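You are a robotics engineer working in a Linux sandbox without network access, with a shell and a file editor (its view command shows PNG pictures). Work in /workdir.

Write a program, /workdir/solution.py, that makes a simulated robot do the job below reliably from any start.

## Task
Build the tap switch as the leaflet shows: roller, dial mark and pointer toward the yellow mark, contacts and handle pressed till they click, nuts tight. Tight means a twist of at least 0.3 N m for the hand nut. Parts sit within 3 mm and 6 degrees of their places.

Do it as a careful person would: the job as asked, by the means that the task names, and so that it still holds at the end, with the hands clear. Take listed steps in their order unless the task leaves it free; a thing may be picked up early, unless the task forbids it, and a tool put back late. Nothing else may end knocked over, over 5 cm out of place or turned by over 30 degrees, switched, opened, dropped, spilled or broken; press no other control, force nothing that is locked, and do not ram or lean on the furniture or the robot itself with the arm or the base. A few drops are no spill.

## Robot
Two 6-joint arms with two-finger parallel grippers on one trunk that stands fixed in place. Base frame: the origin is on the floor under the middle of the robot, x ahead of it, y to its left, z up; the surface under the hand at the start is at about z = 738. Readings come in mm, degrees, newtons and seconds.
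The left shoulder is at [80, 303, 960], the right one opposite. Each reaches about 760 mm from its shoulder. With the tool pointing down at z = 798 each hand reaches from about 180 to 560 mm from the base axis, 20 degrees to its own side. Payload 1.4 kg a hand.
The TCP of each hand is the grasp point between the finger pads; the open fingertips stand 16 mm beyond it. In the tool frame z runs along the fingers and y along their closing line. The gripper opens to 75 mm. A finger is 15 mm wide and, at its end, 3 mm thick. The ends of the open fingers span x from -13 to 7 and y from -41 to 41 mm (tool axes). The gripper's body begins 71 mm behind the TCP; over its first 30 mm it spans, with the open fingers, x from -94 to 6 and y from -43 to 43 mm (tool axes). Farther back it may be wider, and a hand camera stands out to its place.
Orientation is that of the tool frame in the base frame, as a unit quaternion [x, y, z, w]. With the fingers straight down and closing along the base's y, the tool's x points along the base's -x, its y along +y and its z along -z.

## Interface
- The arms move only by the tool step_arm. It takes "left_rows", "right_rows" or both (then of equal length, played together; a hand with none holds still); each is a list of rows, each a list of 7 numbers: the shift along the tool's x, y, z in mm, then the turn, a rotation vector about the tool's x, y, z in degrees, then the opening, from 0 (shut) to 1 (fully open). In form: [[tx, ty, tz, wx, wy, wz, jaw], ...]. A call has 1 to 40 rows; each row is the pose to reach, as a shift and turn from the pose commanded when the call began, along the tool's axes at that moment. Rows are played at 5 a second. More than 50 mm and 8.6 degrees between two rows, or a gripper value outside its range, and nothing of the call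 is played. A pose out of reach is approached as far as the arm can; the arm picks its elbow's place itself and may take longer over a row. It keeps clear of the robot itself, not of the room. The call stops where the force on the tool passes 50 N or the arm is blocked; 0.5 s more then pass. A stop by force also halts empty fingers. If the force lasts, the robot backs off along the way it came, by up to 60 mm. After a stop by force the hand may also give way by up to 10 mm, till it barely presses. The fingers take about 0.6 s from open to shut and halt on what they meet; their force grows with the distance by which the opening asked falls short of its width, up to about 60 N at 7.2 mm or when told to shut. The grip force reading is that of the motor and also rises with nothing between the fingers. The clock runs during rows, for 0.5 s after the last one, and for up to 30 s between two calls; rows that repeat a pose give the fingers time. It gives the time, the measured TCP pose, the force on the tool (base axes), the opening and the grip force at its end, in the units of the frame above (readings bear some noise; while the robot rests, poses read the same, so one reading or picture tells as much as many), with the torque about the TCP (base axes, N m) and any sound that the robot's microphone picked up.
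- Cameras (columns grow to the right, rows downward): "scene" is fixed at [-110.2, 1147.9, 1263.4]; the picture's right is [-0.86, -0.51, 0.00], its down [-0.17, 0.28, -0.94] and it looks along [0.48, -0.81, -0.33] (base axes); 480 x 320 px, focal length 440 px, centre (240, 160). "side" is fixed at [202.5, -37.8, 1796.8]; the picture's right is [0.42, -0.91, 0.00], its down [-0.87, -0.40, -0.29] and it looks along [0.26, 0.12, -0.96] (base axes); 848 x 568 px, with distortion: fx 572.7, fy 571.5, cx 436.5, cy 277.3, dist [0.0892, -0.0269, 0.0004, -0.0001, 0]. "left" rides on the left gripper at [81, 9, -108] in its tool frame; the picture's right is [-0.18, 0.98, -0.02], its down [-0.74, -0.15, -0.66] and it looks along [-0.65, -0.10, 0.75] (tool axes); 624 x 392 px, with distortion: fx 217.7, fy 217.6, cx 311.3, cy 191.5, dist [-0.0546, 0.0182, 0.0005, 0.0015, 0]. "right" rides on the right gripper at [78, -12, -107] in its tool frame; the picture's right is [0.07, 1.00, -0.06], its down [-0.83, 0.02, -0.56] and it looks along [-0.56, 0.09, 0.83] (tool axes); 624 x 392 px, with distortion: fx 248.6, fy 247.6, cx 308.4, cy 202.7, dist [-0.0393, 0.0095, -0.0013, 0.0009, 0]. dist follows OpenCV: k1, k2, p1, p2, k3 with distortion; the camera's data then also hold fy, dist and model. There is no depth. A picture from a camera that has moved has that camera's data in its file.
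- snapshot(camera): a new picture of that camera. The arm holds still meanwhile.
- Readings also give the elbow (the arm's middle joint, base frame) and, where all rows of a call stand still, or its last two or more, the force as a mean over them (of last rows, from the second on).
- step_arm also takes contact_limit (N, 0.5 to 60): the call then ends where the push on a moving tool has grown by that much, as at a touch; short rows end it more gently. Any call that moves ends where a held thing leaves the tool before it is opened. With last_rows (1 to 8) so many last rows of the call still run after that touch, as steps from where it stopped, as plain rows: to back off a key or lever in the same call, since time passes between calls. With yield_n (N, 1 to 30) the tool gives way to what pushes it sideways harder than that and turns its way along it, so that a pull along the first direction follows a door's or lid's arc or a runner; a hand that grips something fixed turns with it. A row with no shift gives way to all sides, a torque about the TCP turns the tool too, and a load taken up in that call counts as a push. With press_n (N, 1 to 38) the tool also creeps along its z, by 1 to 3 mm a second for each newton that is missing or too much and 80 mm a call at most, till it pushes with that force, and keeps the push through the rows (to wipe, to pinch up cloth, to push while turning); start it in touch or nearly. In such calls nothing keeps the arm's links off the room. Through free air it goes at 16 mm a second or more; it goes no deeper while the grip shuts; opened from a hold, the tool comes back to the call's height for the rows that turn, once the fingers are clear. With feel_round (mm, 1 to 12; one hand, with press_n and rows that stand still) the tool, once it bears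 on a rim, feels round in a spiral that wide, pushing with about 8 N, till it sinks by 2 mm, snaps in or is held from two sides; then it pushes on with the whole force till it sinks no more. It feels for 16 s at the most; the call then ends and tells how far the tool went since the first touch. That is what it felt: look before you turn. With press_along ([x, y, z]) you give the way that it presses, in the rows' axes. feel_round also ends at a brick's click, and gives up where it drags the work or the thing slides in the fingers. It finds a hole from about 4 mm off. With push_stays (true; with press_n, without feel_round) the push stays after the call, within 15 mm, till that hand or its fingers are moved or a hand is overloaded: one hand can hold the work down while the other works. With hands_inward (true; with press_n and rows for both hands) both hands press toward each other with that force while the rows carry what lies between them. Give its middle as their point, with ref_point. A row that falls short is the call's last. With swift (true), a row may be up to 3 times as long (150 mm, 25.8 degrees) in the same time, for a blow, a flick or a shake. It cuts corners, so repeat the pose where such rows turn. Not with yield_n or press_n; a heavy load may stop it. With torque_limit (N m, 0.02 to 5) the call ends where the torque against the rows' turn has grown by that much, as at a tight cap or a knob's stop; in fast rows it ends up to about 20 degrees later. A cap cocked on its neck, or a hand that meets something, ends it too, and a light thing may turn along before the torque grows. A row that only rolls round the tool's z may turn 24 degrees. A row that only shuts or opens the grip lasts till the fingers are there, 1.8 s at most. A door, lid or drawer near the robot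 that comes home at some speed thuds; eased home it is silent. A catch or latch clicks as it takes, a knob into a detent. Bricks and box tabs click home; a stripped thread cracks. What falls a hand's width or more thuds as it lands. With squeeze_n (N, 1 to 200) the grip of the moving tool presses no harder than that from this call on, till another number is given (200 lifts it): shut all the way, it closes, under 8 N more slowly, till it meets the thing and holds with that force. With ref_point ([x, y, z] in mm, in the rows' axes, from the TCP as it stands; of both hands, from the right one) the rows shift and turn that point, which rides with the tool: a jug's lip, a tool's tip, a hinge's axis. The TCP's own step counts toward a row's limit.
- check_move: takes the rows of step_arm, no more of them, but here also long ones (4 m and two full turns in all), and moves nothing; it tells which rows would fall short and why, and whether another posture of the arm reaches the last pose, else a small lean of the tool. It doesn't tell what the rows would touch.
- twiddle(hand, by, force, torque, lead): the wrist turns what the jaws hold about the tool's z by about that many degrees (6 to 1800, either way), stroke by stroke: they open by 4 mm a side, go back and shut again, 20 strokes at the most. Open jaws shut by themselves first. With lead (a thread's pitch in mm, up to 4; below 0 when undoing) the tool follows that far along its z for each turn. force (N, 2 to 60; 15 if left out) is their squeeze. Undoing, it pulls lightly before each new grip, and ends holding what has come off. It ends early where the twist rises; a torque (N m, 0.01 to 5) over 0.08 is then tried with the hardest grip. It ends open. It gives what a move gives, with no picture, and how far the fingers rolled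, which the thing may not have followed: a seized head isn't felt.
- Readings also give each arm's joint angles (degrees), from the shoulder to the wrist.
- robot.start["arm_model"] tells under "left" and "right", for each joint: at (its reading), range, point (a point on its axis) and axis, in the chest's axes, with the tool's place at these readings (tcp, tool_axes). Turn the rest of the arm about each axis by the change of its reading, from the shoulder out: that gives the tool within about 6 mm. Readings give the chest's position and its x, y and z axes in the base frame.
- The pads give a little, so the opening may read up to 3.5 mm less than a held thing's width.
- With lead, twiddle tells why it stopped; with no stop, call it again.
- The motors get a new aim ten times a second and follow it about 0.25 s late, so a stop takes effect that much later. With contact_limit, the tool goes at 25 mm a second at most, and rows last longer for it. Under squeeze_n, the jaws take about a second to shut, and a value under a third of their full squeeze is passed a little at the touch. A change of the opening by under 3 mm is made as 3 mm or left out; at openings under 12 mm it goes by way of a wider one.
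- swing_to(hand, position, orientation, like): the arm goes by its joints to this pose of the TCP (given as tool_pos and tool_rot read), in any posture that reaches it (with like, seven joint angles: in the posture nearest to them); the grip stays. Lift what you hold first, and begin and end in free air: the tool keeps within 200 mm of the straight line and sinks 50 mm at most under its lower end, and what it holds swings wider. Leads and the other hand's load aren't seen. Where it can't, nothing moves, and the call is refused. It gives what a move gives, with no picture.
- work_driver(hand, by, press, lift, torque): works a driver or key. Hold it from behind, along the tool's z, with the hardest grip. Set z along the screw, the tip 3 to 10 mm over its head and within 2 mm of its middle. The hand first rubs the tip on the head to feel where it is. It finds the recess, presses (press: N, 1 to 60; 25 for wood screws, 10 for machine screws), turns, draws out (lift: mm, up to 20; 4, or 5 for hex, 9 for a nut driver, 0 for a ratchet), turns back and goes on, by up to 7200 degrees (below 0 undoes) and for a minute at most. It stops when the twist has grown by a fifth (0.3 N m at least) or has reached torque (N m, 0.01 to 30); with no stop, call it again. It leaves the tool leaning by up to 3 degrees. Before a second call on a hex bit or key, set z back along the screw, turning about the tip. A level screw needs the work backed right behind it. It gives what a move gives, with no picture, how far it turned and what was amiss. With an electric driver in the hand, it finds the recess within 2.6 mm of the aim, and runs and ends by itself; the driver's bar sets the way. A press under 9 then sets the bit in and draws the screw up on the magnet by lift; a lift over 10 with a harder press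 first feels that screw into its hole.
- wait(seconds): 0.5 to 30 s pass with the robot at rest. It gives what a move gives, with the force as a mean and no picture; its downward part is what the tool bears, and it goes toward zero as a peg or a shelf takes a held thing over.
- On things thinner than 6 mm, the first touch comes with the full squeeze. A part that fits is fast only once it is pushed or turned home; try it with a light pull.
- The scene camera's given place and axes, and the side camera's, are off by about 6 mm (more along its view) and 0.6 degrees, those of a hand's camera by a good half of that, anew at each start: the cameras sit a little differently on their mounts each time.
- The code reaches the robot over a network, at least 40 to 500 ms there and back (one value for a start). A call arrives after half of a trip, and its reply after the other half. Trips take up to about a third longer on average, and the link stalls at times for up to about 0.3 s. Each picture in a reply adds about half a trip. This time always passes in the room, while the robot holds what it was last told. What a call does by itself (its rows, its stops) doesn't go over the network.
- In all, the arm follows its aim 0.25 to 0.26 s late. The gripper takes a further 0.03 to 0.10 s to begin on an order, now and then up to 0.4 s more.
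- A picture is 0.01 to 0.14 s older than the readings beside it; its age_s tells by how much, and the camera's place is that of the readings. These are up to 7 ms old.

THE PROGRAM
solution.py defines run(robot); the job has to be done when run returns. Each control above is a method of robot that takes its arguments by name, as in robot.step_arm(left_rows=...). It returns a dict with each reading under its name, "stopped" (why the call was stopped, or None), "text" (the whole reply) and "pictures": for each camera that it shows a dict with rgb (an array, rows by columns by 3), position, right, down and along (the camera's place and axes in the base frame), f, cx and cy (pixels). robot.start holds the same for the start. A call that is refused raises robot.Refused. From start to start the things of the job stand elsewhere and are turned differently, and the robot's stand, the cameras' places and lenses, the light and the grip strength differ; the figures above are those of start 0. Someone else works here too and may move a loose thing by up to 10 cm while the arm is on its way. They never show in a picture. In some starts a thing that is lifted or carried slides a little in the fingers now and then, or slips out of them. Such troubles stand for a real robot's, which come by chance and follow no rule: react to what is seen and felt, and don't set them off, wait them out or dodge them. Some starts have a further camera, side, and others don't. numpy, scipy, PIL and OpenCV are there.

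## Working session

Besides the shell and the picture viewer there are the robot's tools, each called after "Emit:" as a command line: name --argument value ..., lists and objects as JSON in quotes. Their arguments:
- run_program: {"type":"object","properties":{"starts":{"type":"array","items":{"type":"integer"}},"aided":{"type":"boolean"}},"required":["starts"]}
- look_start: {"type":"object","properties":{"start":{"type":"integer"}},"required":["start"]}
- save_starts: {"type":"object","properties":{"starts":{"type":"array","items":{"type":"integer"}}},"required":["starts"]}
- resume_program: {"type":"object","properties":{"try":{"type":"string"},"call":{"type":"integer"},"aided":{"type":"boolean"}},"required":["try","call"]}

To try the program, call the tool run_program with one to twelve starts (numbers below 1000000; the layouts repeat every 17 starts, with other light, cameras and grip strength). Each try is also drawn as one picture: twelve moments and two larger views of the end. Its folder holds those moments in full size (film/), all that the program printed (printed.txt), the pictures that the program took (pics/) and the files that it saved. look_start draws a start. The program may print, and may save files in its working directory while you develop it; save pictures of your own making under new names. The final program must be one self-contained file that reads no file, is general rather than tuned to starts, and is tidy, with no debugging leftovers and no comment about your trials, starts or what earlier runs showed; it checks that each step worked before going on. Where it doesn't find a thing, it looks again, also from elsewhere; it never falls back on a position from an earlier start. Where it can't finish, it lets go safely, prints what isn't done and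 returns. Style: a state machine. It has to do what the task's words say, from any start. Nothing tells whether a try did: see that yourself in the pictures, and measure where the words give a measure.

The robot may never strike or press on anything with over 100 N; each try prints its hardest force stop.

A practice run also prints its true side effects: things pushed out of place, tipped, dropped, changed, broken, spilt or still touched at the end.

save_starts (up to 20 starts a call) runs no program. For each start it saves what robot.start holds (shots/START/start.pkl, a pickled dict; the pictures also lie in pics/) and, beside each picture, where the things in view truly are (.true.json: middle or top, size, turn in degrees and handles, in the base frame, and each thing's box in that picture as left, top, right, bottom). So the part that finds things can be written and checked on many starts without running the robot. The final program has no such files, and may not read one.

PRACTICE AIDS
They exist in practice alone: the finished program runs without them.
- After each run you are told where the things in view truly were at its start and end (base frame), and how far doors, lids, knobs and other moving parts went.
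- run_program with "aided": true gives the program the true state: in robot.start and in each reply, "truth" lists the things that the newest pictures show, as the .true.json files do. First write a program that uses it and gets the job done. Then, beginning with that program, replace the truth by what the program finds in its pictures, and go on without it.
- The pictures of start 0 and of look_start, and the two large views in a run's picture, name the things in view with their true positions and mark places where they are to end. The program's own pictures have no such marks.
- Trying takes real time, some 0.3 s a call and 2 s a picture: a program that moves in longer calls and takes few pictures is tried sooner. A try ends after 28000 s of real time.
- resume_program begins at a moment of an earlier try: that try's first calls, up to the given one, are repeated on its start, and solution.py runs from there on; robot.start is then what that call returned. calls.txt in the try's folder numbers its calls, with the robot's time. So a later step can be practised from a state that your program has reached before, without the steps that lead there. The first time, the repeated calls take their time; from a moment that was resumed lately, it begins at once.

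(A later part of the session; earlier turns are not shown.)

Emit:
run_program --starts '[284,285,286,287,288,289,290,291,292,293,294]'

```text
start 284: the program ran to its end; ended at 1754 s after 812 calls; force stops 0; side effects: none; picture: runs/065_start284/film.png
truly, at the start (base frame, mm): tap switch base middle [547.0, -1.0, 796.0], turned -115.0 degrees; rotor middle [447.0, -216.0, 783.0], turned 177.0 degrees; spacer middle [279.0, 177.0, 771.0], turned -1.0 degrees; spacer middle [565.0, 257.0, 771.0], turned -18.0 degrees; dial plate middle [614.0, -222.0, 766.0], turned -89.0 degrees; fixed contact middle [322.0, 354.0, 755.0], turned 28.0 degrees; fixed contact middle [555.0, 369.0, 755.0], turned -150.0 degrees; fixed contact middle [363.0, -293.0, 755.0], turned 83.0 degrees; fixed contact middle [385.0, 19.0, 755.0], turned -117.0 degrees; fixed contact middle [320.0, 23.0, 755.0], turned 74.0 degrees; fixed contact middle [396.0, 124.0, 755.0], turned -49.0 degrees; hand nut middle [548.0, 216.0, 757.0], turned 62.0 degrees; hand nut middle [517.0, -160.0, 757.0], turned 138.0 degrees; pointer handle middle [531.0, -406.0, 760.0], turned 50.0 degrees
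truly, at the end (base frame, mm): tap switch base middle [323.0, 0.0, 796.0], turned -179.0 degrees; rotor middle [322.0, 14.0, 811.0], turned 180.0 degrees; spacer middle [245.0, -1.0, 799.0], turned -4.0 degrees; spacer middle [401.0, 2.0, 799.0], turned 82.0 degrees; dial plate middle [322.0, 1.0, 826.0], turned -179.0 degrees; fixed contact middle [360.0, 1.0, 789.0], turned -92.0 degrees; fixed contact middle [341.0, 34.0, 789.0], turned 73.0 degrees; fixed contact middle [342.0, -32.0, 789.0], turned 96.0 degrees; fixed contact middle [304.0, -33.0, 789.0], turned -40.0 degrees; fixed contact middle [303.0, 33.0, 789.0], turned -172.0 degrees; fixed contact middle [285.0, 0.0, 789.0], turned 16.0 degrees; hand nut middle [400.0, 2.0, 840.0], turned -117.0 degrees; hand nut middle [245.0, -1.0, 840.0], turned -104.0 degrees; pointer handle middle [322.0, -2.0, 847.0], turned -179.0 degrees

start 285: the program ran to its end; ended at 1364 s after 642 calls; force stops 0; side effects: none; picture: runs/065_start285/film.png
truly, at the start (base frame, mm): tap switch base middle [522.0, 26.0, 785.0], turned -93.0 degrees; rotor middle [323.0, 88.0, 773.0], turned 167.0 degrees; spacer middle [298.0, 5.0, 763.0], turned 46.0 degrees; spacer middle [509.0, 249.0, 763.0], turned -28.0 degrees; dial plate middle [587.0, -213.0, 760.0], turned -92.0 degrees; fixed contact middle [495.0, -332.0, 749.0], turned -12.0 degrees; fixed contact middle [472.0, -125.0, 749.0], turned -5.0 degrees; fixed contact middle [616.0, 95.0, 749.0], turned 87.0 degrees; fixed contact middle [326.0, 173.0, 749.0], turned -88.0 degrees; fixed contact middle [418.0, -349.0, 749.0], turned 5.0 degrees; fixed contact middle [538.0, 414.0, 749.0], turned 113.0 degrees; hand nut middle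 [436.0, 239.0, 751.0], turned -85.0 degrees; hand nut middle [630.0, 303.0, 751.0], turned 109.0 degrees; pointer handle middle [624.0, 169.0, 753.0], turned 94.0 degrees
truly, at the end (base frame, mm): tap switch base middle [323.0, 6.0, 785.0], turned 9.0 degrees; rotor middle [325.0, -6.0, 798.0], turned 10.0 degrees; spacer middle [255.0, -5.0, 788.0], turned -83.0 degrees; spacer middle [392.0, 18.0, 788.0], turned 125.0 degrees; dial plate middle [324.0, 6.0, 812.0], turned 9.0 degrees; fixed contact middle [345.0, -20.0, 778.0], turned 123.0 degrees; fixed contact middle [291.0, 0.0, 778.0], turned -6.0 degrees; fixed contact middle [356.0, 11.0, 778.0], turned -138.0 degrees; fixed contact middle [302.0, 32.0, 778.0], turned 40.0 degrees; fixed contact middle [312.0, -25.0, 778.0], turned -49.0 degrees; fixed contact middle [335.0, 37.0, 778.0], turned 97.0 degrees; hand nut middle [256.0, -5.0, 824.0], turned 93.0 degrees; hand nut middle [391.0, 17.0, 824.0], turned 135.0 degrees; pointer handle middle [323.0, 7.0, 830.0], turned 9.0 degrees

start 286: the program ran to its end; ended at 1375 s after 607 calls; force stops 0; side effects: none; picture: runs/065_start286/film.png
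truly, at the start (base frame, mm): tap switch base middle [447.0, -28.0, 781.0], turned -178.0 degrees; rotor middle [433.0, 164.0, 769.0], turned 95.0 degrees; spacer middle [293.0, 233.0, 757.0], turned 177.0 degrees; spacer middle [675.0, 9.0, 757.0], turned -86.0 degrees; dial plate middle [647.0, -255.0, 754.0], turned -100.0 degrees; fixed contact middle [630.0, -93.0, 743.0], turned 133.0 degrees; fixed contact middle [430.0, 294.0, 743.0], turned -6.0 degrees; fixed contact middle [524.0, 123.0, 743.0], turned 126.0 degrees; fixed contact middle [630.0, 168.0, 743.0], turned -158.0 degrees; fixed contact middle [626.0, 12.0, 743.0], turned 86.0 degrees; fixed contact middle [521.0, 415.0, 743.0], turned 49.0 degrees; hand nut middle [465.0, -206.0, 745.0], turned 30.0 degrees; hand nut middle [375.0, -375.0, 745.0], turned -25.0 degrees; pointer handle middle [521.0, -202.0, 748.0], turned 178.0 degrees
truly, at the end (base frame, mm): tap switch base middle [334.0, -1.0, 781.0], turned 164.0 degrees; rotor middle [338.0, 12.0, 795.0], turned 165.0 degrees; spacer middle [265.0, 18.0, 784.0], turned -118.0 degrees; spacer middle [404.0, -20.0, 784.0], turned 69.0 degrees; dial plate middle [334.0, 0.0, 809.0], turned 164.0 degrees; fixed contact middle [368.0, -10.0, 774.0], turned 115.0 degrees; fixed contact middle [309.0, -25.0, 774.0], turned -57.0 degrees; fixed contact middle [326.0, 33.0, 774.0], turned 40.0 degrees; fixed contact middle [301.0, 9.0, 774.0], turned 10.0 degrees; fixed contact middle [360.0, 24.0, 774.0], turned -94.0 degrees; fixed contact middle [343.0, -35.0, 774.0], turned 137.0 degrees; hand nut middle [265.0, 19.0, 822.0], turned -29.0 degrees; hand nut middle [404.0, -20.0, 822.0], turned -64.0 degrees; pointer handle middle [334.0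, -2.0, 828.0], turned 164.0 degrees

start 287: the program ran to its end; ended at 1419 s after 709 calls; force stops 0; side effects: none; picture: runs/065_start287/film.png
truly, at the start (base frame, mm): tap switch base middle [567.0, -27.0, 790.0], turned 51.0 degrees; rotor middle [451.0, 252.0, 778.0], turned -140.0 degrees; spacer middle [360.0, 90.0, 767.0], turned -174.0 degrees; spacer middle [459.0, -308.0, 767.0], turned 111.0 degrees; dial plate middle [632.0, -251.0, 763.0], turned -87.0 degrees; fixed contact middle [513.0, 177.0, 752.0], turned -87.0 degrees; fixed contact middle [353.0, 44.0, 752.0], turned 142.0 degrees; fixed contact middle [539.0, -257.0, 752.0], turned -59.0 degrees; fixed contact middle [581.0, 223.0, 752.0], turned 107.0 degrees; fixed contact middle [398.0, 197.0, 752.0], turned -43.0 degrees; fixed contact middle [732.0, 330.0, 752.0], turned -143.0 degrees; hand nut middle [555.0, 265.0, 754.0], turned -175.0 degrees; hand nut middle [641.0, 254.0, 754.0], turned 106.0 degrees; pointer handle middle [440.0, -186.0, 757.0], turned 23.0 degrees
truly, at the end (base frame, mm): tap switch base middle [337.0, -3.0, 790.0], turned -9.0 degrees; rotor middle [335.0, -15.0, 804.0], turned -10.0 degrees; spacer middle [266.0, 8.0, 793.0], turned 24.0 degrees; spacer middle [408.0, -15.0, 793.0], turned -60.0 degrees; dial plate middle [337.0, -4.0, 818.0], turned -9.0 degrees; fixed contact middle [303.0, 2.0, 783.0], turned 25.0 degrees; fixed contact middle [325.0, 29.0, 783.0], turned -150.0 degrees; fixed contact middle [315.0, -30.0, 783.0], turned 55.0 degrees; fixed contact middle [350.0, -36.0, 783.0], turned -23.0 degrees; fixed contact middle [359.0, 24.0, 783.0], turned 93.0 degrees; fixed contact middle [372.0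, -9.0, 783.0], turned 16.0 degrees; hand nut middle [267.0, 8.0, 830.0], turned 154.0 degrees; hand nut middle [408.0, -15.0, 830.0], turned 15.0 degrees; pointer handle middle [338.0, -1.0, 836.0], turned -9.0 degrees

start 288: the program ran to its end; ended at 1421 s after 671 calls; force stops 0; side effects: none; picture: runs/065_start288/film.png
truly, at the start (base frame, mm): tap switch base middle [521.0, -30.0, 788.0], turned -91.0 degrees; rotor middle [603.0, 156.0, 775.0], turned 177.0 degrees; spacer middle [656.0, -65.0, 763.0], turned -163.0 degrees; spacer middle [382.0, 43.0, 763.0], turned -94.0 degrees; dial plate middle [592.0, -314.0, 758.0], turned -108.0 degrees; fixed contact middle [402.0, 119.0, 747.0], turned -177.0 degrees; fixed contact middle [480.0, 275.0, 747.0], turned -125.0 degrees; fixed contact middle [551.0, 111.0, 747.0], turned 57.0 degrees; fixed contact middle [542.0, 335.0, 747.0], turned -139.0 degrees; fixed contact middle [685.0, 20.0, 747.0], turned 135.0 degrees; fixed contact middle [542.0, 247.0, 747.0], turned 15.0 degrees; hand nut middle [419.0, 0.0, 749.0], turned -26.0 degrees; hand nut middle [508.0, -222.0, 749.0], turned -90.0 degrees; pointer handle middle [460.0, -191.0, 752.0], turned -7.0 degrees
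truly, at the end (base frame, mm): tap switch base middle [320.0, -4.0, 788.0], turned -9.0 degrees; rotor middle [318.0, -18.0, 804.0], turned -10.0 degrees; spacer middle [397.0, -16.0, 791.0], turned -46.0 degrees; spacer middle [242.0, 8.0, 791.0], turned 3.0 degrees; dial plate middle [319.0, -4.0, 819.0], turned -9.0 degrees; fixed contact middle [306.0, 31.0, 781.0], turned -134.0 degrees; fixed contact middle [282.0, 2.0, 781.0], turned 21.0 degrees; fixed contact middle [344.0, 25.0, 781.0], turned -102.0 degrees; fixed contact middle [296.0, -34.0, 781.0], turned 51.0 degrees; fixed contact middle [333.0, -40.0, 781.0], turned -50.0 degrees; fixed contact middle [357.0, -10.0, 781.0], turned 31.0 degrees; hand nut middle [243.0, 8.0, 832.0], turned -159.0 degrees; hand nut middle [397.0, -17.0, 832.0], turned 67.0 degrees; pointer handle middle [320.0, -2.0, 839.0], turned -9.0 degrees

start 289: the program ran to its end; ended at 1369 s after 616 calls; force stops 0; side effects: none; picture: runs/065_start289/film.png
truly, at the start (base frame, mm): tap switch base middle [348.0, 56.0, 788.0], turned -5.0 degrees; rotor middle [444.0, 317.0, 774.0], turned 35.0 degrees; spacer middle [474.0, 206.0, 762.0], turned 33.0 degrees; spacer middle [651.0, 394.0, 762.0], turned -96.0 degrees; dial plate middle [620.0, -209.0, 757.0], turned -87.0 degrees; fixed contact middle [512.0, 30.0, 746.0], turned -24.0 degrees; fixed contact middle [593.0, 98.0, 746.0], turned 93.0 degrees; fixed contact middle [496.0, 265.0, 746.0], turned 99.0 degrees; fixed contact middle [761.0, -179.0, 746.0], turned 177.0 degrees; fixed contact middle [378.0, 303.0, 746.0], turned -84.0 degrees; fixed contact middle [445.0, 252.0, 746.0], turned 118.0 degrees; hand nut middle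 [316.0, -211.0, 748.0], turned -130.0 degrees; hand nut middle [478.0, 472.0, 748.0], turned 45.0 degrees; pointer handle middle [410.0, -286.0, 751.0], turned -3.0 degrees
truly, at the end (base frame, mm): tap switch base middle [315.0, -4.0, 788.0], turned 27.0 degrees; rotor middle [321.0, -16.0, 803.0], turned 27.0 degrees; spacer middle [244.0, -41.0, 791.0], turned 27.0 degrees; spacer middle [387.0, 32.0, 791.0], turned 107.0 degrees; dial plate middle [315.0, -4.0, 819.0], turned 27.0 degrees; fixed contact middle [313.0, -42.0, 780.0], turned -35.0 degrees; fixed contact middle [281.0, -22.0, 780.0], turned 2.0 degrees; fixed contact middle [283.0, 17.0, 780.0], turned 4.0 degrees; fixed contact middle [348.0, -25.0, 780.0], turned 155.0 degrees; fixed contact middle [317.0, 35.0, 780.0], turned -121.0 degrees; fixed contact middle [350.0, 14.0, 780.0], turned -94.0 degrees; hand nut middle [245.0, -40.0, 833.0], turned -2.0 degrees; hand nut middle [386.0, 33.0, 833.0], turned -58.0 degrees; pointer handle middle [314.0, -2.0, 839.0], turned 27.0 degrees

start 290: the program ran to its end; ended at 1704 s after 714 calls; force stops 0; side effects: none; picture: runs/065_start290/film.png
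truly, at the start (base frame, mm): tap switch base middle [540.0, -12.0, 793.0], turned -90.0 degrees; rotor middle [528.0, 188.0, 780.0], turned 167.0 degrees; spacer middle [382.0, 35.0, 769.0], turned -157.0 degrees; spacer middle [605.0, 272.0, 769.0], turned 79.0 degrees; dial plate middle [652.0, -269.0, 766.0], turned -84.0 degrees; fixed contact middle [613.0, 102.0, 755.0], turned 141.0 degrees; fixed contact middle [317.0, 227.0, 755.0], turned 0.0 degrees; fixed contact middle [430.0, 171.0, 755.0], turned -30.0 degrees; fixed contact middle [693.0, 97.0, 755.0], turned 146.0 degrees; fixed contact middle [547.0, 125.0, 755.0], turned -4.0 degrees; fixed contact middle [484.0, 240.0, 755.0], turned 4.0 degrees; hand nut middle [554.0, -248.0, 757.0], turned 156.0 degrees; hand nut middle [422.0, -98.0, 757.0], turned 15.0 degrees; pointer handle middle [381.0, -22.0, 760.0], turned -166.0 degrees
truly, at the end (base frame, mm): tap switch base middle [325.0, 2.0, 793.0], turned -6.0 degrees; rotor middle [323.0, -10.0, 807.0], turned -6.0 degrees; spacer middle [254.0, 10.0, 795.0], turned -39.0 degrees; spacer middle [396.0, -5.0, 795.0], turned -74.0 degrees; dial plate middle [325.0, 2.0, 821.0], turned -6.0 degrees; fixed contact middle [339.0, -29.0, 786.0], turned -42.0 degrees; fixed contact middle [305.0, -26.0, 786.0], turned 66.0 degrees; fixed contact middle [310.0, 34.0, 786.0], turned 69.0 degrees; fixed contact middle [360.0, -1.0, 786.0], turned 57.0 degrees; fixed contact middle [345.0, 31.0, 786.0], turned -97.0 degrees; fixed contact middle [290.0, 6.0, 786.0], turned 55.0 degrees; hand nut middle [396.0, -5.0, 833.0], turned 132.0 degrees; hand nut middle [253.0, 10.0, 833.0], turned 175.0 degrees; pointer handle middle [325.0, 5.0, 839.0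], turned -6.0 degrees
PICK_UP: the fingers missed the spacer

start 291: the program ran to its end; ended at 1566 s after 704 calls; force stops 0; side effects: none; picture: runs/065_start291/film.png
truly, at the start (base frame, mm): tap switch base middle [539.0, -63.0, 781.0], turned -109.0 degrees; rotor middle [412.0, 217.0, 768.0], turned 58.0 degrees; spacer middle [405.0, 97.0, 757.0], turned 156.0 degrees; spacer middle [528.0, 157.0, 757.0], turned -156.0 degrees; dial plate middle [590.0, -295.0, 752.0], turned -91.0 degrees; fixed contact middle [414.0, 12.0, 741.0], turned 16.0 degrees; fixed contact middle [610.0, 87.0, 741.0], turned -142.0 degrees; fixed contact middle [451.0, 260.0, 741.0], turned 106.0 degrees; fixed contact middle [523.0, 280.0, 741.0], turned -122.0 degrees; fixed contact middle [565.0, 216.0, 741.0], turned 92.0 degrees; fixed contact middle [462.0, 374.0, 741.0], turned 152.0 degrees; hand nut middle [395.0, 279.0, 744.0], turned -36.0 degrees; hand nut middle [378.0, -65.0, 744.0], turned 3.0 degrees; pointer handle middle [410.0, -292.0, 747.0], turned 130.0 degrees
truly, at the end (base frame, mm): tap switch base middle [342.0, 4.0, 781.0], turned 156.0 degrees; rotor middle [347.0, 16.0, 796.0], turned 156.0 degrees; spacer middle [273.0, 34.0, 784.0], turned 150.0 degrees; spacer middle [411.0, -27.0, 784.0], turned -9.0 degrees; dial plate middle [342.0, 4.0, 810.0], turned 156.0 degrees; fixed contact middle [338.0, 40.0, 774.0], turned -62.0 degrees; fixed contact middle [371.0, 25.0, 774.0], turned 79.0 degrees; fixed contact middle [345.0, -32.0, 774.0], turned 124.0 degrees; fixed contact middle [312.0, -17.0, 774.0], turned 112.0 degrees; fixed contact middle [308.0, 19.0, 774.0], turned -6.0 degrees; fixed contact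 middle [375.0, -11.0, 774.0], turned 137.0 degrees; hand nut middle [273.0, 35.0, 823.0], turned 26.0 degrees; hand nut middle [410.0, -27.0, 823.0], turned 61.0 degrees; pointer handle middle [341.0, 2.0, 830.0], turned 156.0 degrees

start 292: the program ran to its end; ended at 1474 s after 701 calls; force stops 0; side effects: none; picture: runs/065_start292/film.png
truly, at the start (base frame, mm): tap switch base middle [576.0, 246.0, 776.0], turned -92.0 degrees; rotor middle [482.0, 408.0, 764.0], turned 97.0 degrees; spacer middle [614.0, 382.0, 752.0], turned -177.0 degrees; spacer middle [499.0, -73.0, 752.0], turned 135.0 degrees; dial plate middle [687.0, -111.0, 749.0], turned -87.0 degrees; fixed contact middle [568.0, -187.0, 738.0], turned 70.0 degrees; fixed contact middle [469.0, 359.0, 738.0], turned 55.0 degrees; fixed contact middle [655.0, 420.0, 738.0], turned -37.0 degrees; fixed contact middle [610.0, -66.0, 738.0], turned 10.0 degrees; fixed contact middle [531.0, 397.0, 738.0], turned -85.0 degrees; fixed contact middle [504.0, -200.0, 738.0], turned -55.0 degrees; hand nut middle [520.0, 443.0, 740.0], turned 66.0 degrees; hand nut middle [395.0, 407.0, 740.0], turned 166.0 degrees; pointer handle middle [380.0, 72.0, 743.0], turned 56.0 degrees
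truly, at the end (base frame, mm): tap switch base middle [334.0, 1.0, 776.0], turned -146.0 degrees; rotor middle [327.0, 11.0, 790.0], turned -145.0 degrees; spacer middle [394.0, 40.0, 779.0], turned -177.0 degrees; spacer middle [275.0, -39.0, 779.0], turned 173.0 degrees; dial plate middle [334.0, 0.0, 804.0], turned -146.0 degrees; fixed contact middle [306.0, -19.0, 769.0], turned -11.0 degrees; fixed contact middle [303.0, 16.0, 769.0], turned -26.0 degrees; fixed contact middle [366.0, -14.0, 769.0], turned -119.0 degrees; fixed contact middle [363.0, 20.0, 769.0], turned -111.0 degrees; fixed contact middle [332.0, 36.0, 769.0], turned 40.0 degrees; fixed contact middle [337.0, -34.0, 769.0], turned 136.0 degrees; hand nut middle [394.0, 41.0, 816.0], turned 111.0 degrees; hand nut middle [275.0, -39.0, 816.0], turned -117.0 degrees; pointer handle middle [335.0, -1.0, 822.0], turned -146.0 degrees

start 293: the program ran to its end; ended at 1423 s after 630 calls; force stops 0; side effects: none; picture: runs/065_start293/film.png
truly, at the start (base frame, mm): tap switch base middle [394.0, 123.0, 788.0], turned -177.0 degrees; rotor middle [347.0, -30.0, 775.0], turned 84.0 degrees; spacer middle [331.0, 308.0, 764.0], turned 76.0 degrees; spacer middle [512.0, 289.0, 764.0], turned -120.0 degrees; dial plate middle [675.0, -143.0, 760.0], turned -84.0 degrees; fixed contact middle [439.0, 278.0, 749.0], turned 173.0 degrees; fixed contact middle [581.0, 174.0, 749.0], turned -136.0 degrees; fixed contact middle [635.0, 142.0, 749.0], turned 3.0 degrees; fixed contact middle [386.0, 470.0, 749.0], turned 163.0 degrees; fixed contact middle [510.0, -135.0, 749.0], turned 110.0 degrees; fixed contact middle [553.0, 373.0, 749.0], turned 52.0 degrees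; hand nut middle [497.0, 363.0, 751.0], turned 36.0 degrees; hand nut middle [682.0, 497.0, 751.0], turned 148.0 degrees; pointer handle middle [565.0, 86.0, 754.0], turned 68.0 degrees
truly, at the end (base frame, mm): tap switch base middle [324.0, 7.0, 788.0], turned -119.0 degrees; rotor middle [312.0, 13.0, 802.0], turned -119.0 degrees; spacer middle [360.0, 72.0, 791.0], turned -105.0 degrees; spacer middle [287.0, -57.0, 791.0], turned 18.0 degrees; dial plate middle [323.0, 7.0, 817.0], turned -119.0 degrees; fixed contact middle [342.0, -24.0, 781.0], turned 89.0 degrees; fixed contact middle [341.0, 39.0, 781.0], turned 95.0 degrees; fixed contact middle [288.0, 7.0, 781.0], turned 45.0 degrees; fixed contact middle [359.0, 8.0, 781.0], turned 103.0 degrees; fixed contact middle [306.0, -24.0, 781.0], turned 105.0 degrees; fixed contact middle [305.0, 38.0, 781.0], turned 13.0 degrees; hand nut middle [360.0, 72.0, 830.0], turned -144.0 degrees; hand nut middle [287.0, -57.0, 830.0], turned 27.0 degrees; pointer handle middle [325.0, 6.0, 836.0], turned -119.0 degrees

start 294: the program ran to its end; ended at 1515 s after 697 calls; force stops 0; side effects: none; picture: runs/065_start294/film.png
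truly, at the start (base frame, mm): tap switch base middle [582.0, 60.0, 788.0], turned -68.0 degrees; rotor middle [649.0, 255.0, 775.0], turned 162.0 degrees; spacer middle [395.0, -193.0, 764.0], turned -131.0 degrees; spacer middle [445.0, 84.0, 764.0], turned 36.0 degrees; dial plate middle [660.0, -230.0, 760.0], turned -80.0 degrees; fixed contact middle [538.0, -139.0, 749.0], turned 138.0 degrees; fixed contact middle [685.0, 161.0, 749.0], turned -80.0 degrees; fixed contact middle [511.0, 259.0, 749.0], turned 3.0 degrees; fixed contact middle [458.0, 189.0, 749.0], turned -128.0 degrees; fixed contact middle [450.0, -116.0, 749.0], turned -9.0 degrees; fixed contact middle [409.0, 368.0, 749.0], turned -88.0 degrees; hand nut middle [419.0, 258.0, 751.0], turned 161.0 degrees; hand nut middle [550.0, -242.0, 751.0], turned -89.0 degrees; pointer handle middle [412.0, -35.0, 754.0], turned 153.0 degrees
truly, at the end (base frame, mm): tap switch base middle [330.0, -6.0, 788.0], turned -168.0 degrees; rotor middle [327.0, 6.0, 802.0], turned -168.0 degrees; spacer middle [401.0, 9.0, 790.0], turned 64.0 degrees; spacer middle [258.0, -21.0, 790.0], turned 90.0 degrees; dial plate middle [329.0, -7.0, 816.0], turned -168.0 degrees; fixed contact middle [319.0, -40.0, 781.0], turned 31.0 degrees; fixed contact middle [353.0, -32.0, 781.0], turned -60.0 degrees; fixed contact middle [306.0, 20.0, 781.0], turned 41.0 degrees; fixed contact middle [295.0, -14.0, 781.0], turned 40.0 degrees; fixed contact middle [341.0, 27.0, 781.0], turned -127.0 degrees; fixed contact middle [364.0, 1.0, 781.0], turned -116.0 degrees; hand nut middle [259.0, -21.0, 829.0], turned -73.0 degrees; hand nut middle [401.0, 9.0, 829.0], turned -99.0 degrees; pointer handle middle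 [330.0, -8.0, 835.0], turned -168.0 degrees
SET_DOWN: the dial plate doesn't sit right in the fingers
```

```bash
cd /workdir && cat tmp/tw.py | head -20; python3 tmp/tw.py 064 | tail -14
```

```text
import glob,re,sys,numpy as np
for d in sorted(sum([glob.glob('runs/%s_*'%p) for p in sys.argv[1:]],[])):
    seqs=[];last=1e9
    for l in open(d+'/notes.txt'):
        if ' stroke ' in l:
            a=l.split('stroke ')[1];w=a.split();st=float(a.split(']')[1].split()[0])
            if float(w[2])<last: seqs.append([])
            last=float(w[2]);seqs[-1].append((int(w[0]),float(w[4]),st,'True' in a))
    for s in seqs:
        run=np.array([(t,st) for w,t,st,_ in s[:-12] if t<15]).reshape(-1,2)
        print(d[5:],'run %.0f±%.0f strain %.1f'%(run[:,0].mean(),run[:,0].std(),run[:,1].mean()) if len(run) else '',' '.join('%d/%.1f%s'%(t,st,'*'*b) for w,t,st,b in s[-13:] if t>12))
064_start278 run 3±4 strain 0.5 40/2.5 57/3.7 53/4.4 56/4.5 53/3.2 53/3.2 59/4.7 79/4.6
064_start278 run 5±0 strain 0.1 34/3.3 59/3.9 53/4.5 74/4.9
064_start279 run 4±0 strain 1.0 32/2.7 38/3.7 46/4.0 53/4.2 64/4.7
064_start279  37/2.8 43/3.9 68/4.4
064_start280 run 3±1 strain 0.7 44/2.6 44/3.2 46/3.1 45/3.9 56/3.8 54/4.6 65/4.5
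064_start280 run 3±3 strain 1.1 26/3.0 51/4.1 50/4.1 51/3.8 58/4.4 55/4.6 89/4.8
064_start281 run 3±4 strain 0.5 13/1.2 34/3.2 48/3.8 45/4.3 48/4.3 49/4.7 53/4.0 38/3.7 19/2.8 28/2.9 40/3.8 44/4.1
064_start281 run 1±2 strain 0.5 18/1.5 28/2.1 40/2.4 35/2.5 38/2.8 48/3.1 47/3.4 47/3.2 34/2.6 30/2.0 31/2.3
064_start282 run 2±0 strain 0.9 34/3.0 54/4.0 61/3.8
064_start282 run 4±1 strain 0.1 43/2.9 47/4.1 51/4.7 61/5.3
064_start283 run 4±4 strain 0.2 22/2.6 36/3.1 53/3.6 54/4.0 58/4.2 59/4.6 45/3.4 35/2.8 24/2.4 35/2.8 53/3.8
064_start283 run 4±2 strain 0.6 30/2.8 41/3.5 48/4.3 57/4.6 55/4.1 51/3.3 31/3.0 24/2.5 34/3.0 53/4.0 56/4.1
```

View /workdir/runs/065_start294/film.png

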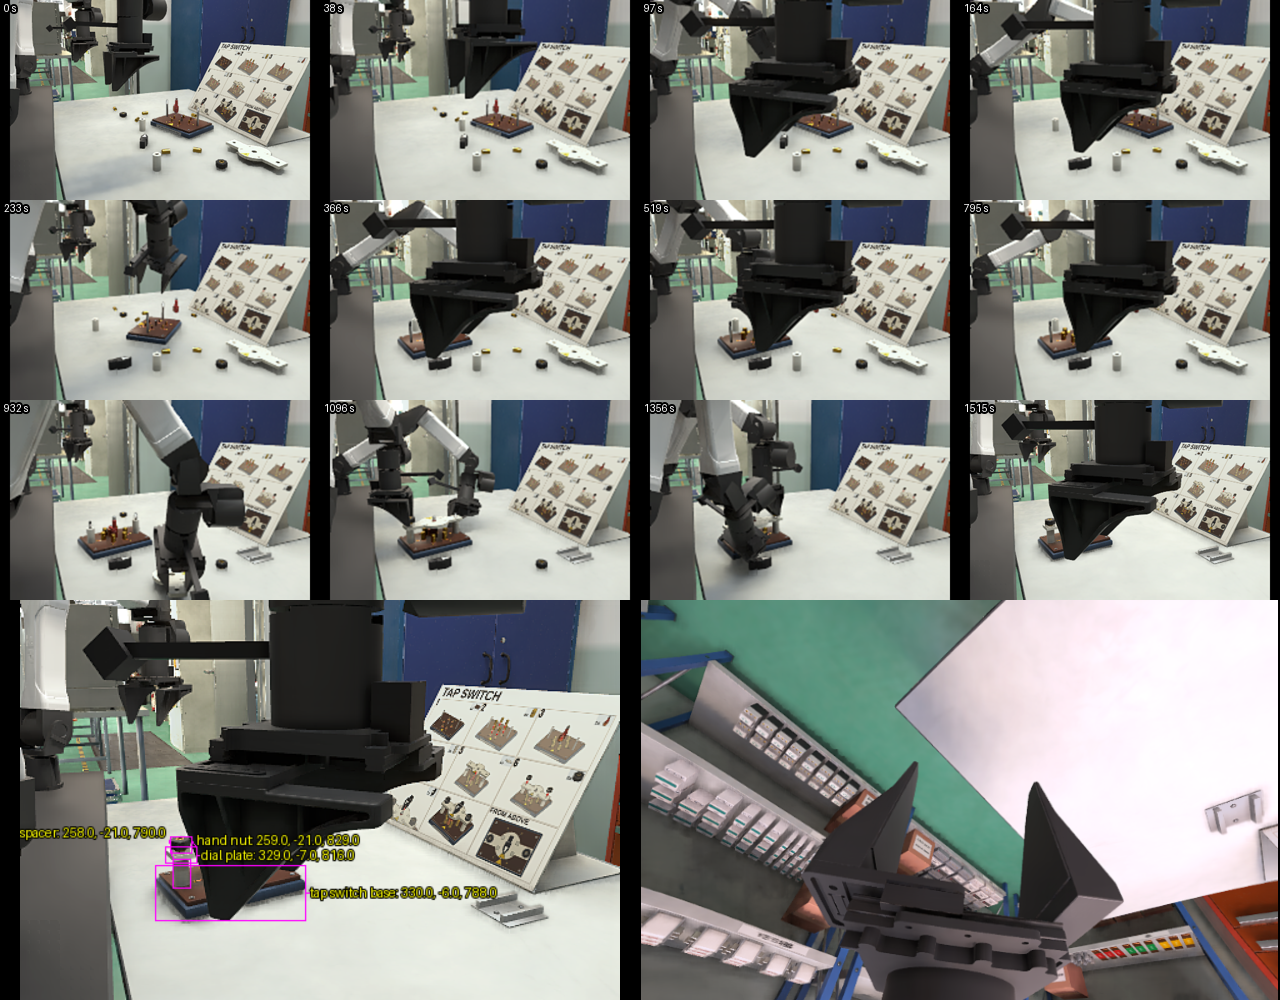

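View /workdir/runs/065_start290/film.png

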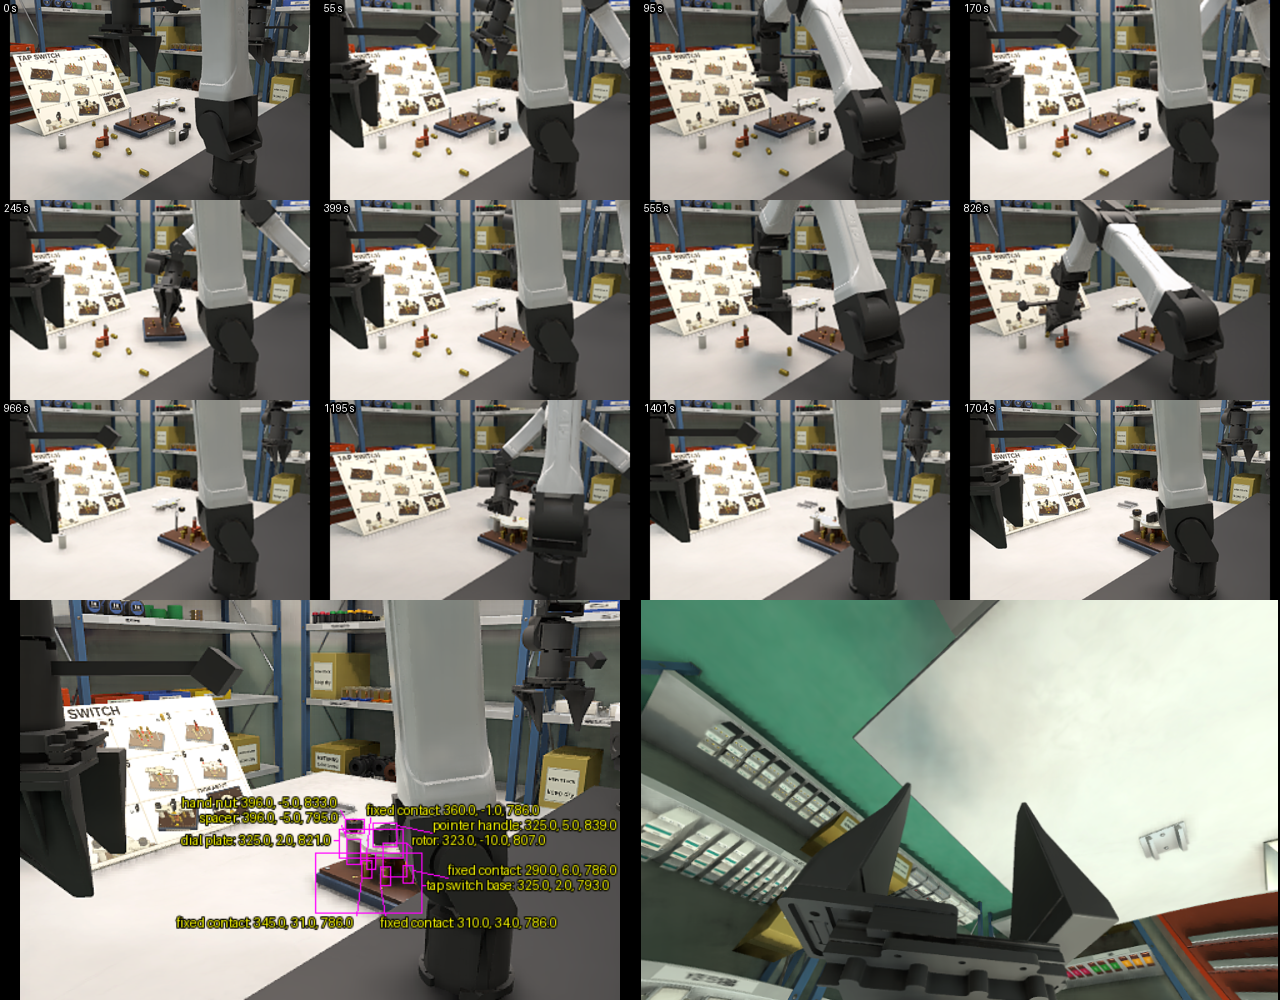

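```bash
cd /workdir && cmp solution.py runs/065_start294/solution.py && echo same; grep -H . runs/065_*/printed.txt; grep -niE "start [0-9]|trial|earlier run|debug|TODO" solution.py
```

```text
same
runs/065_start290/printed.txt:PICK_UP: the fingers missed the spacer
runs/065_start294/printed.txt:SET_DOWN: the dial plate doesn't sit right in the fingers
```

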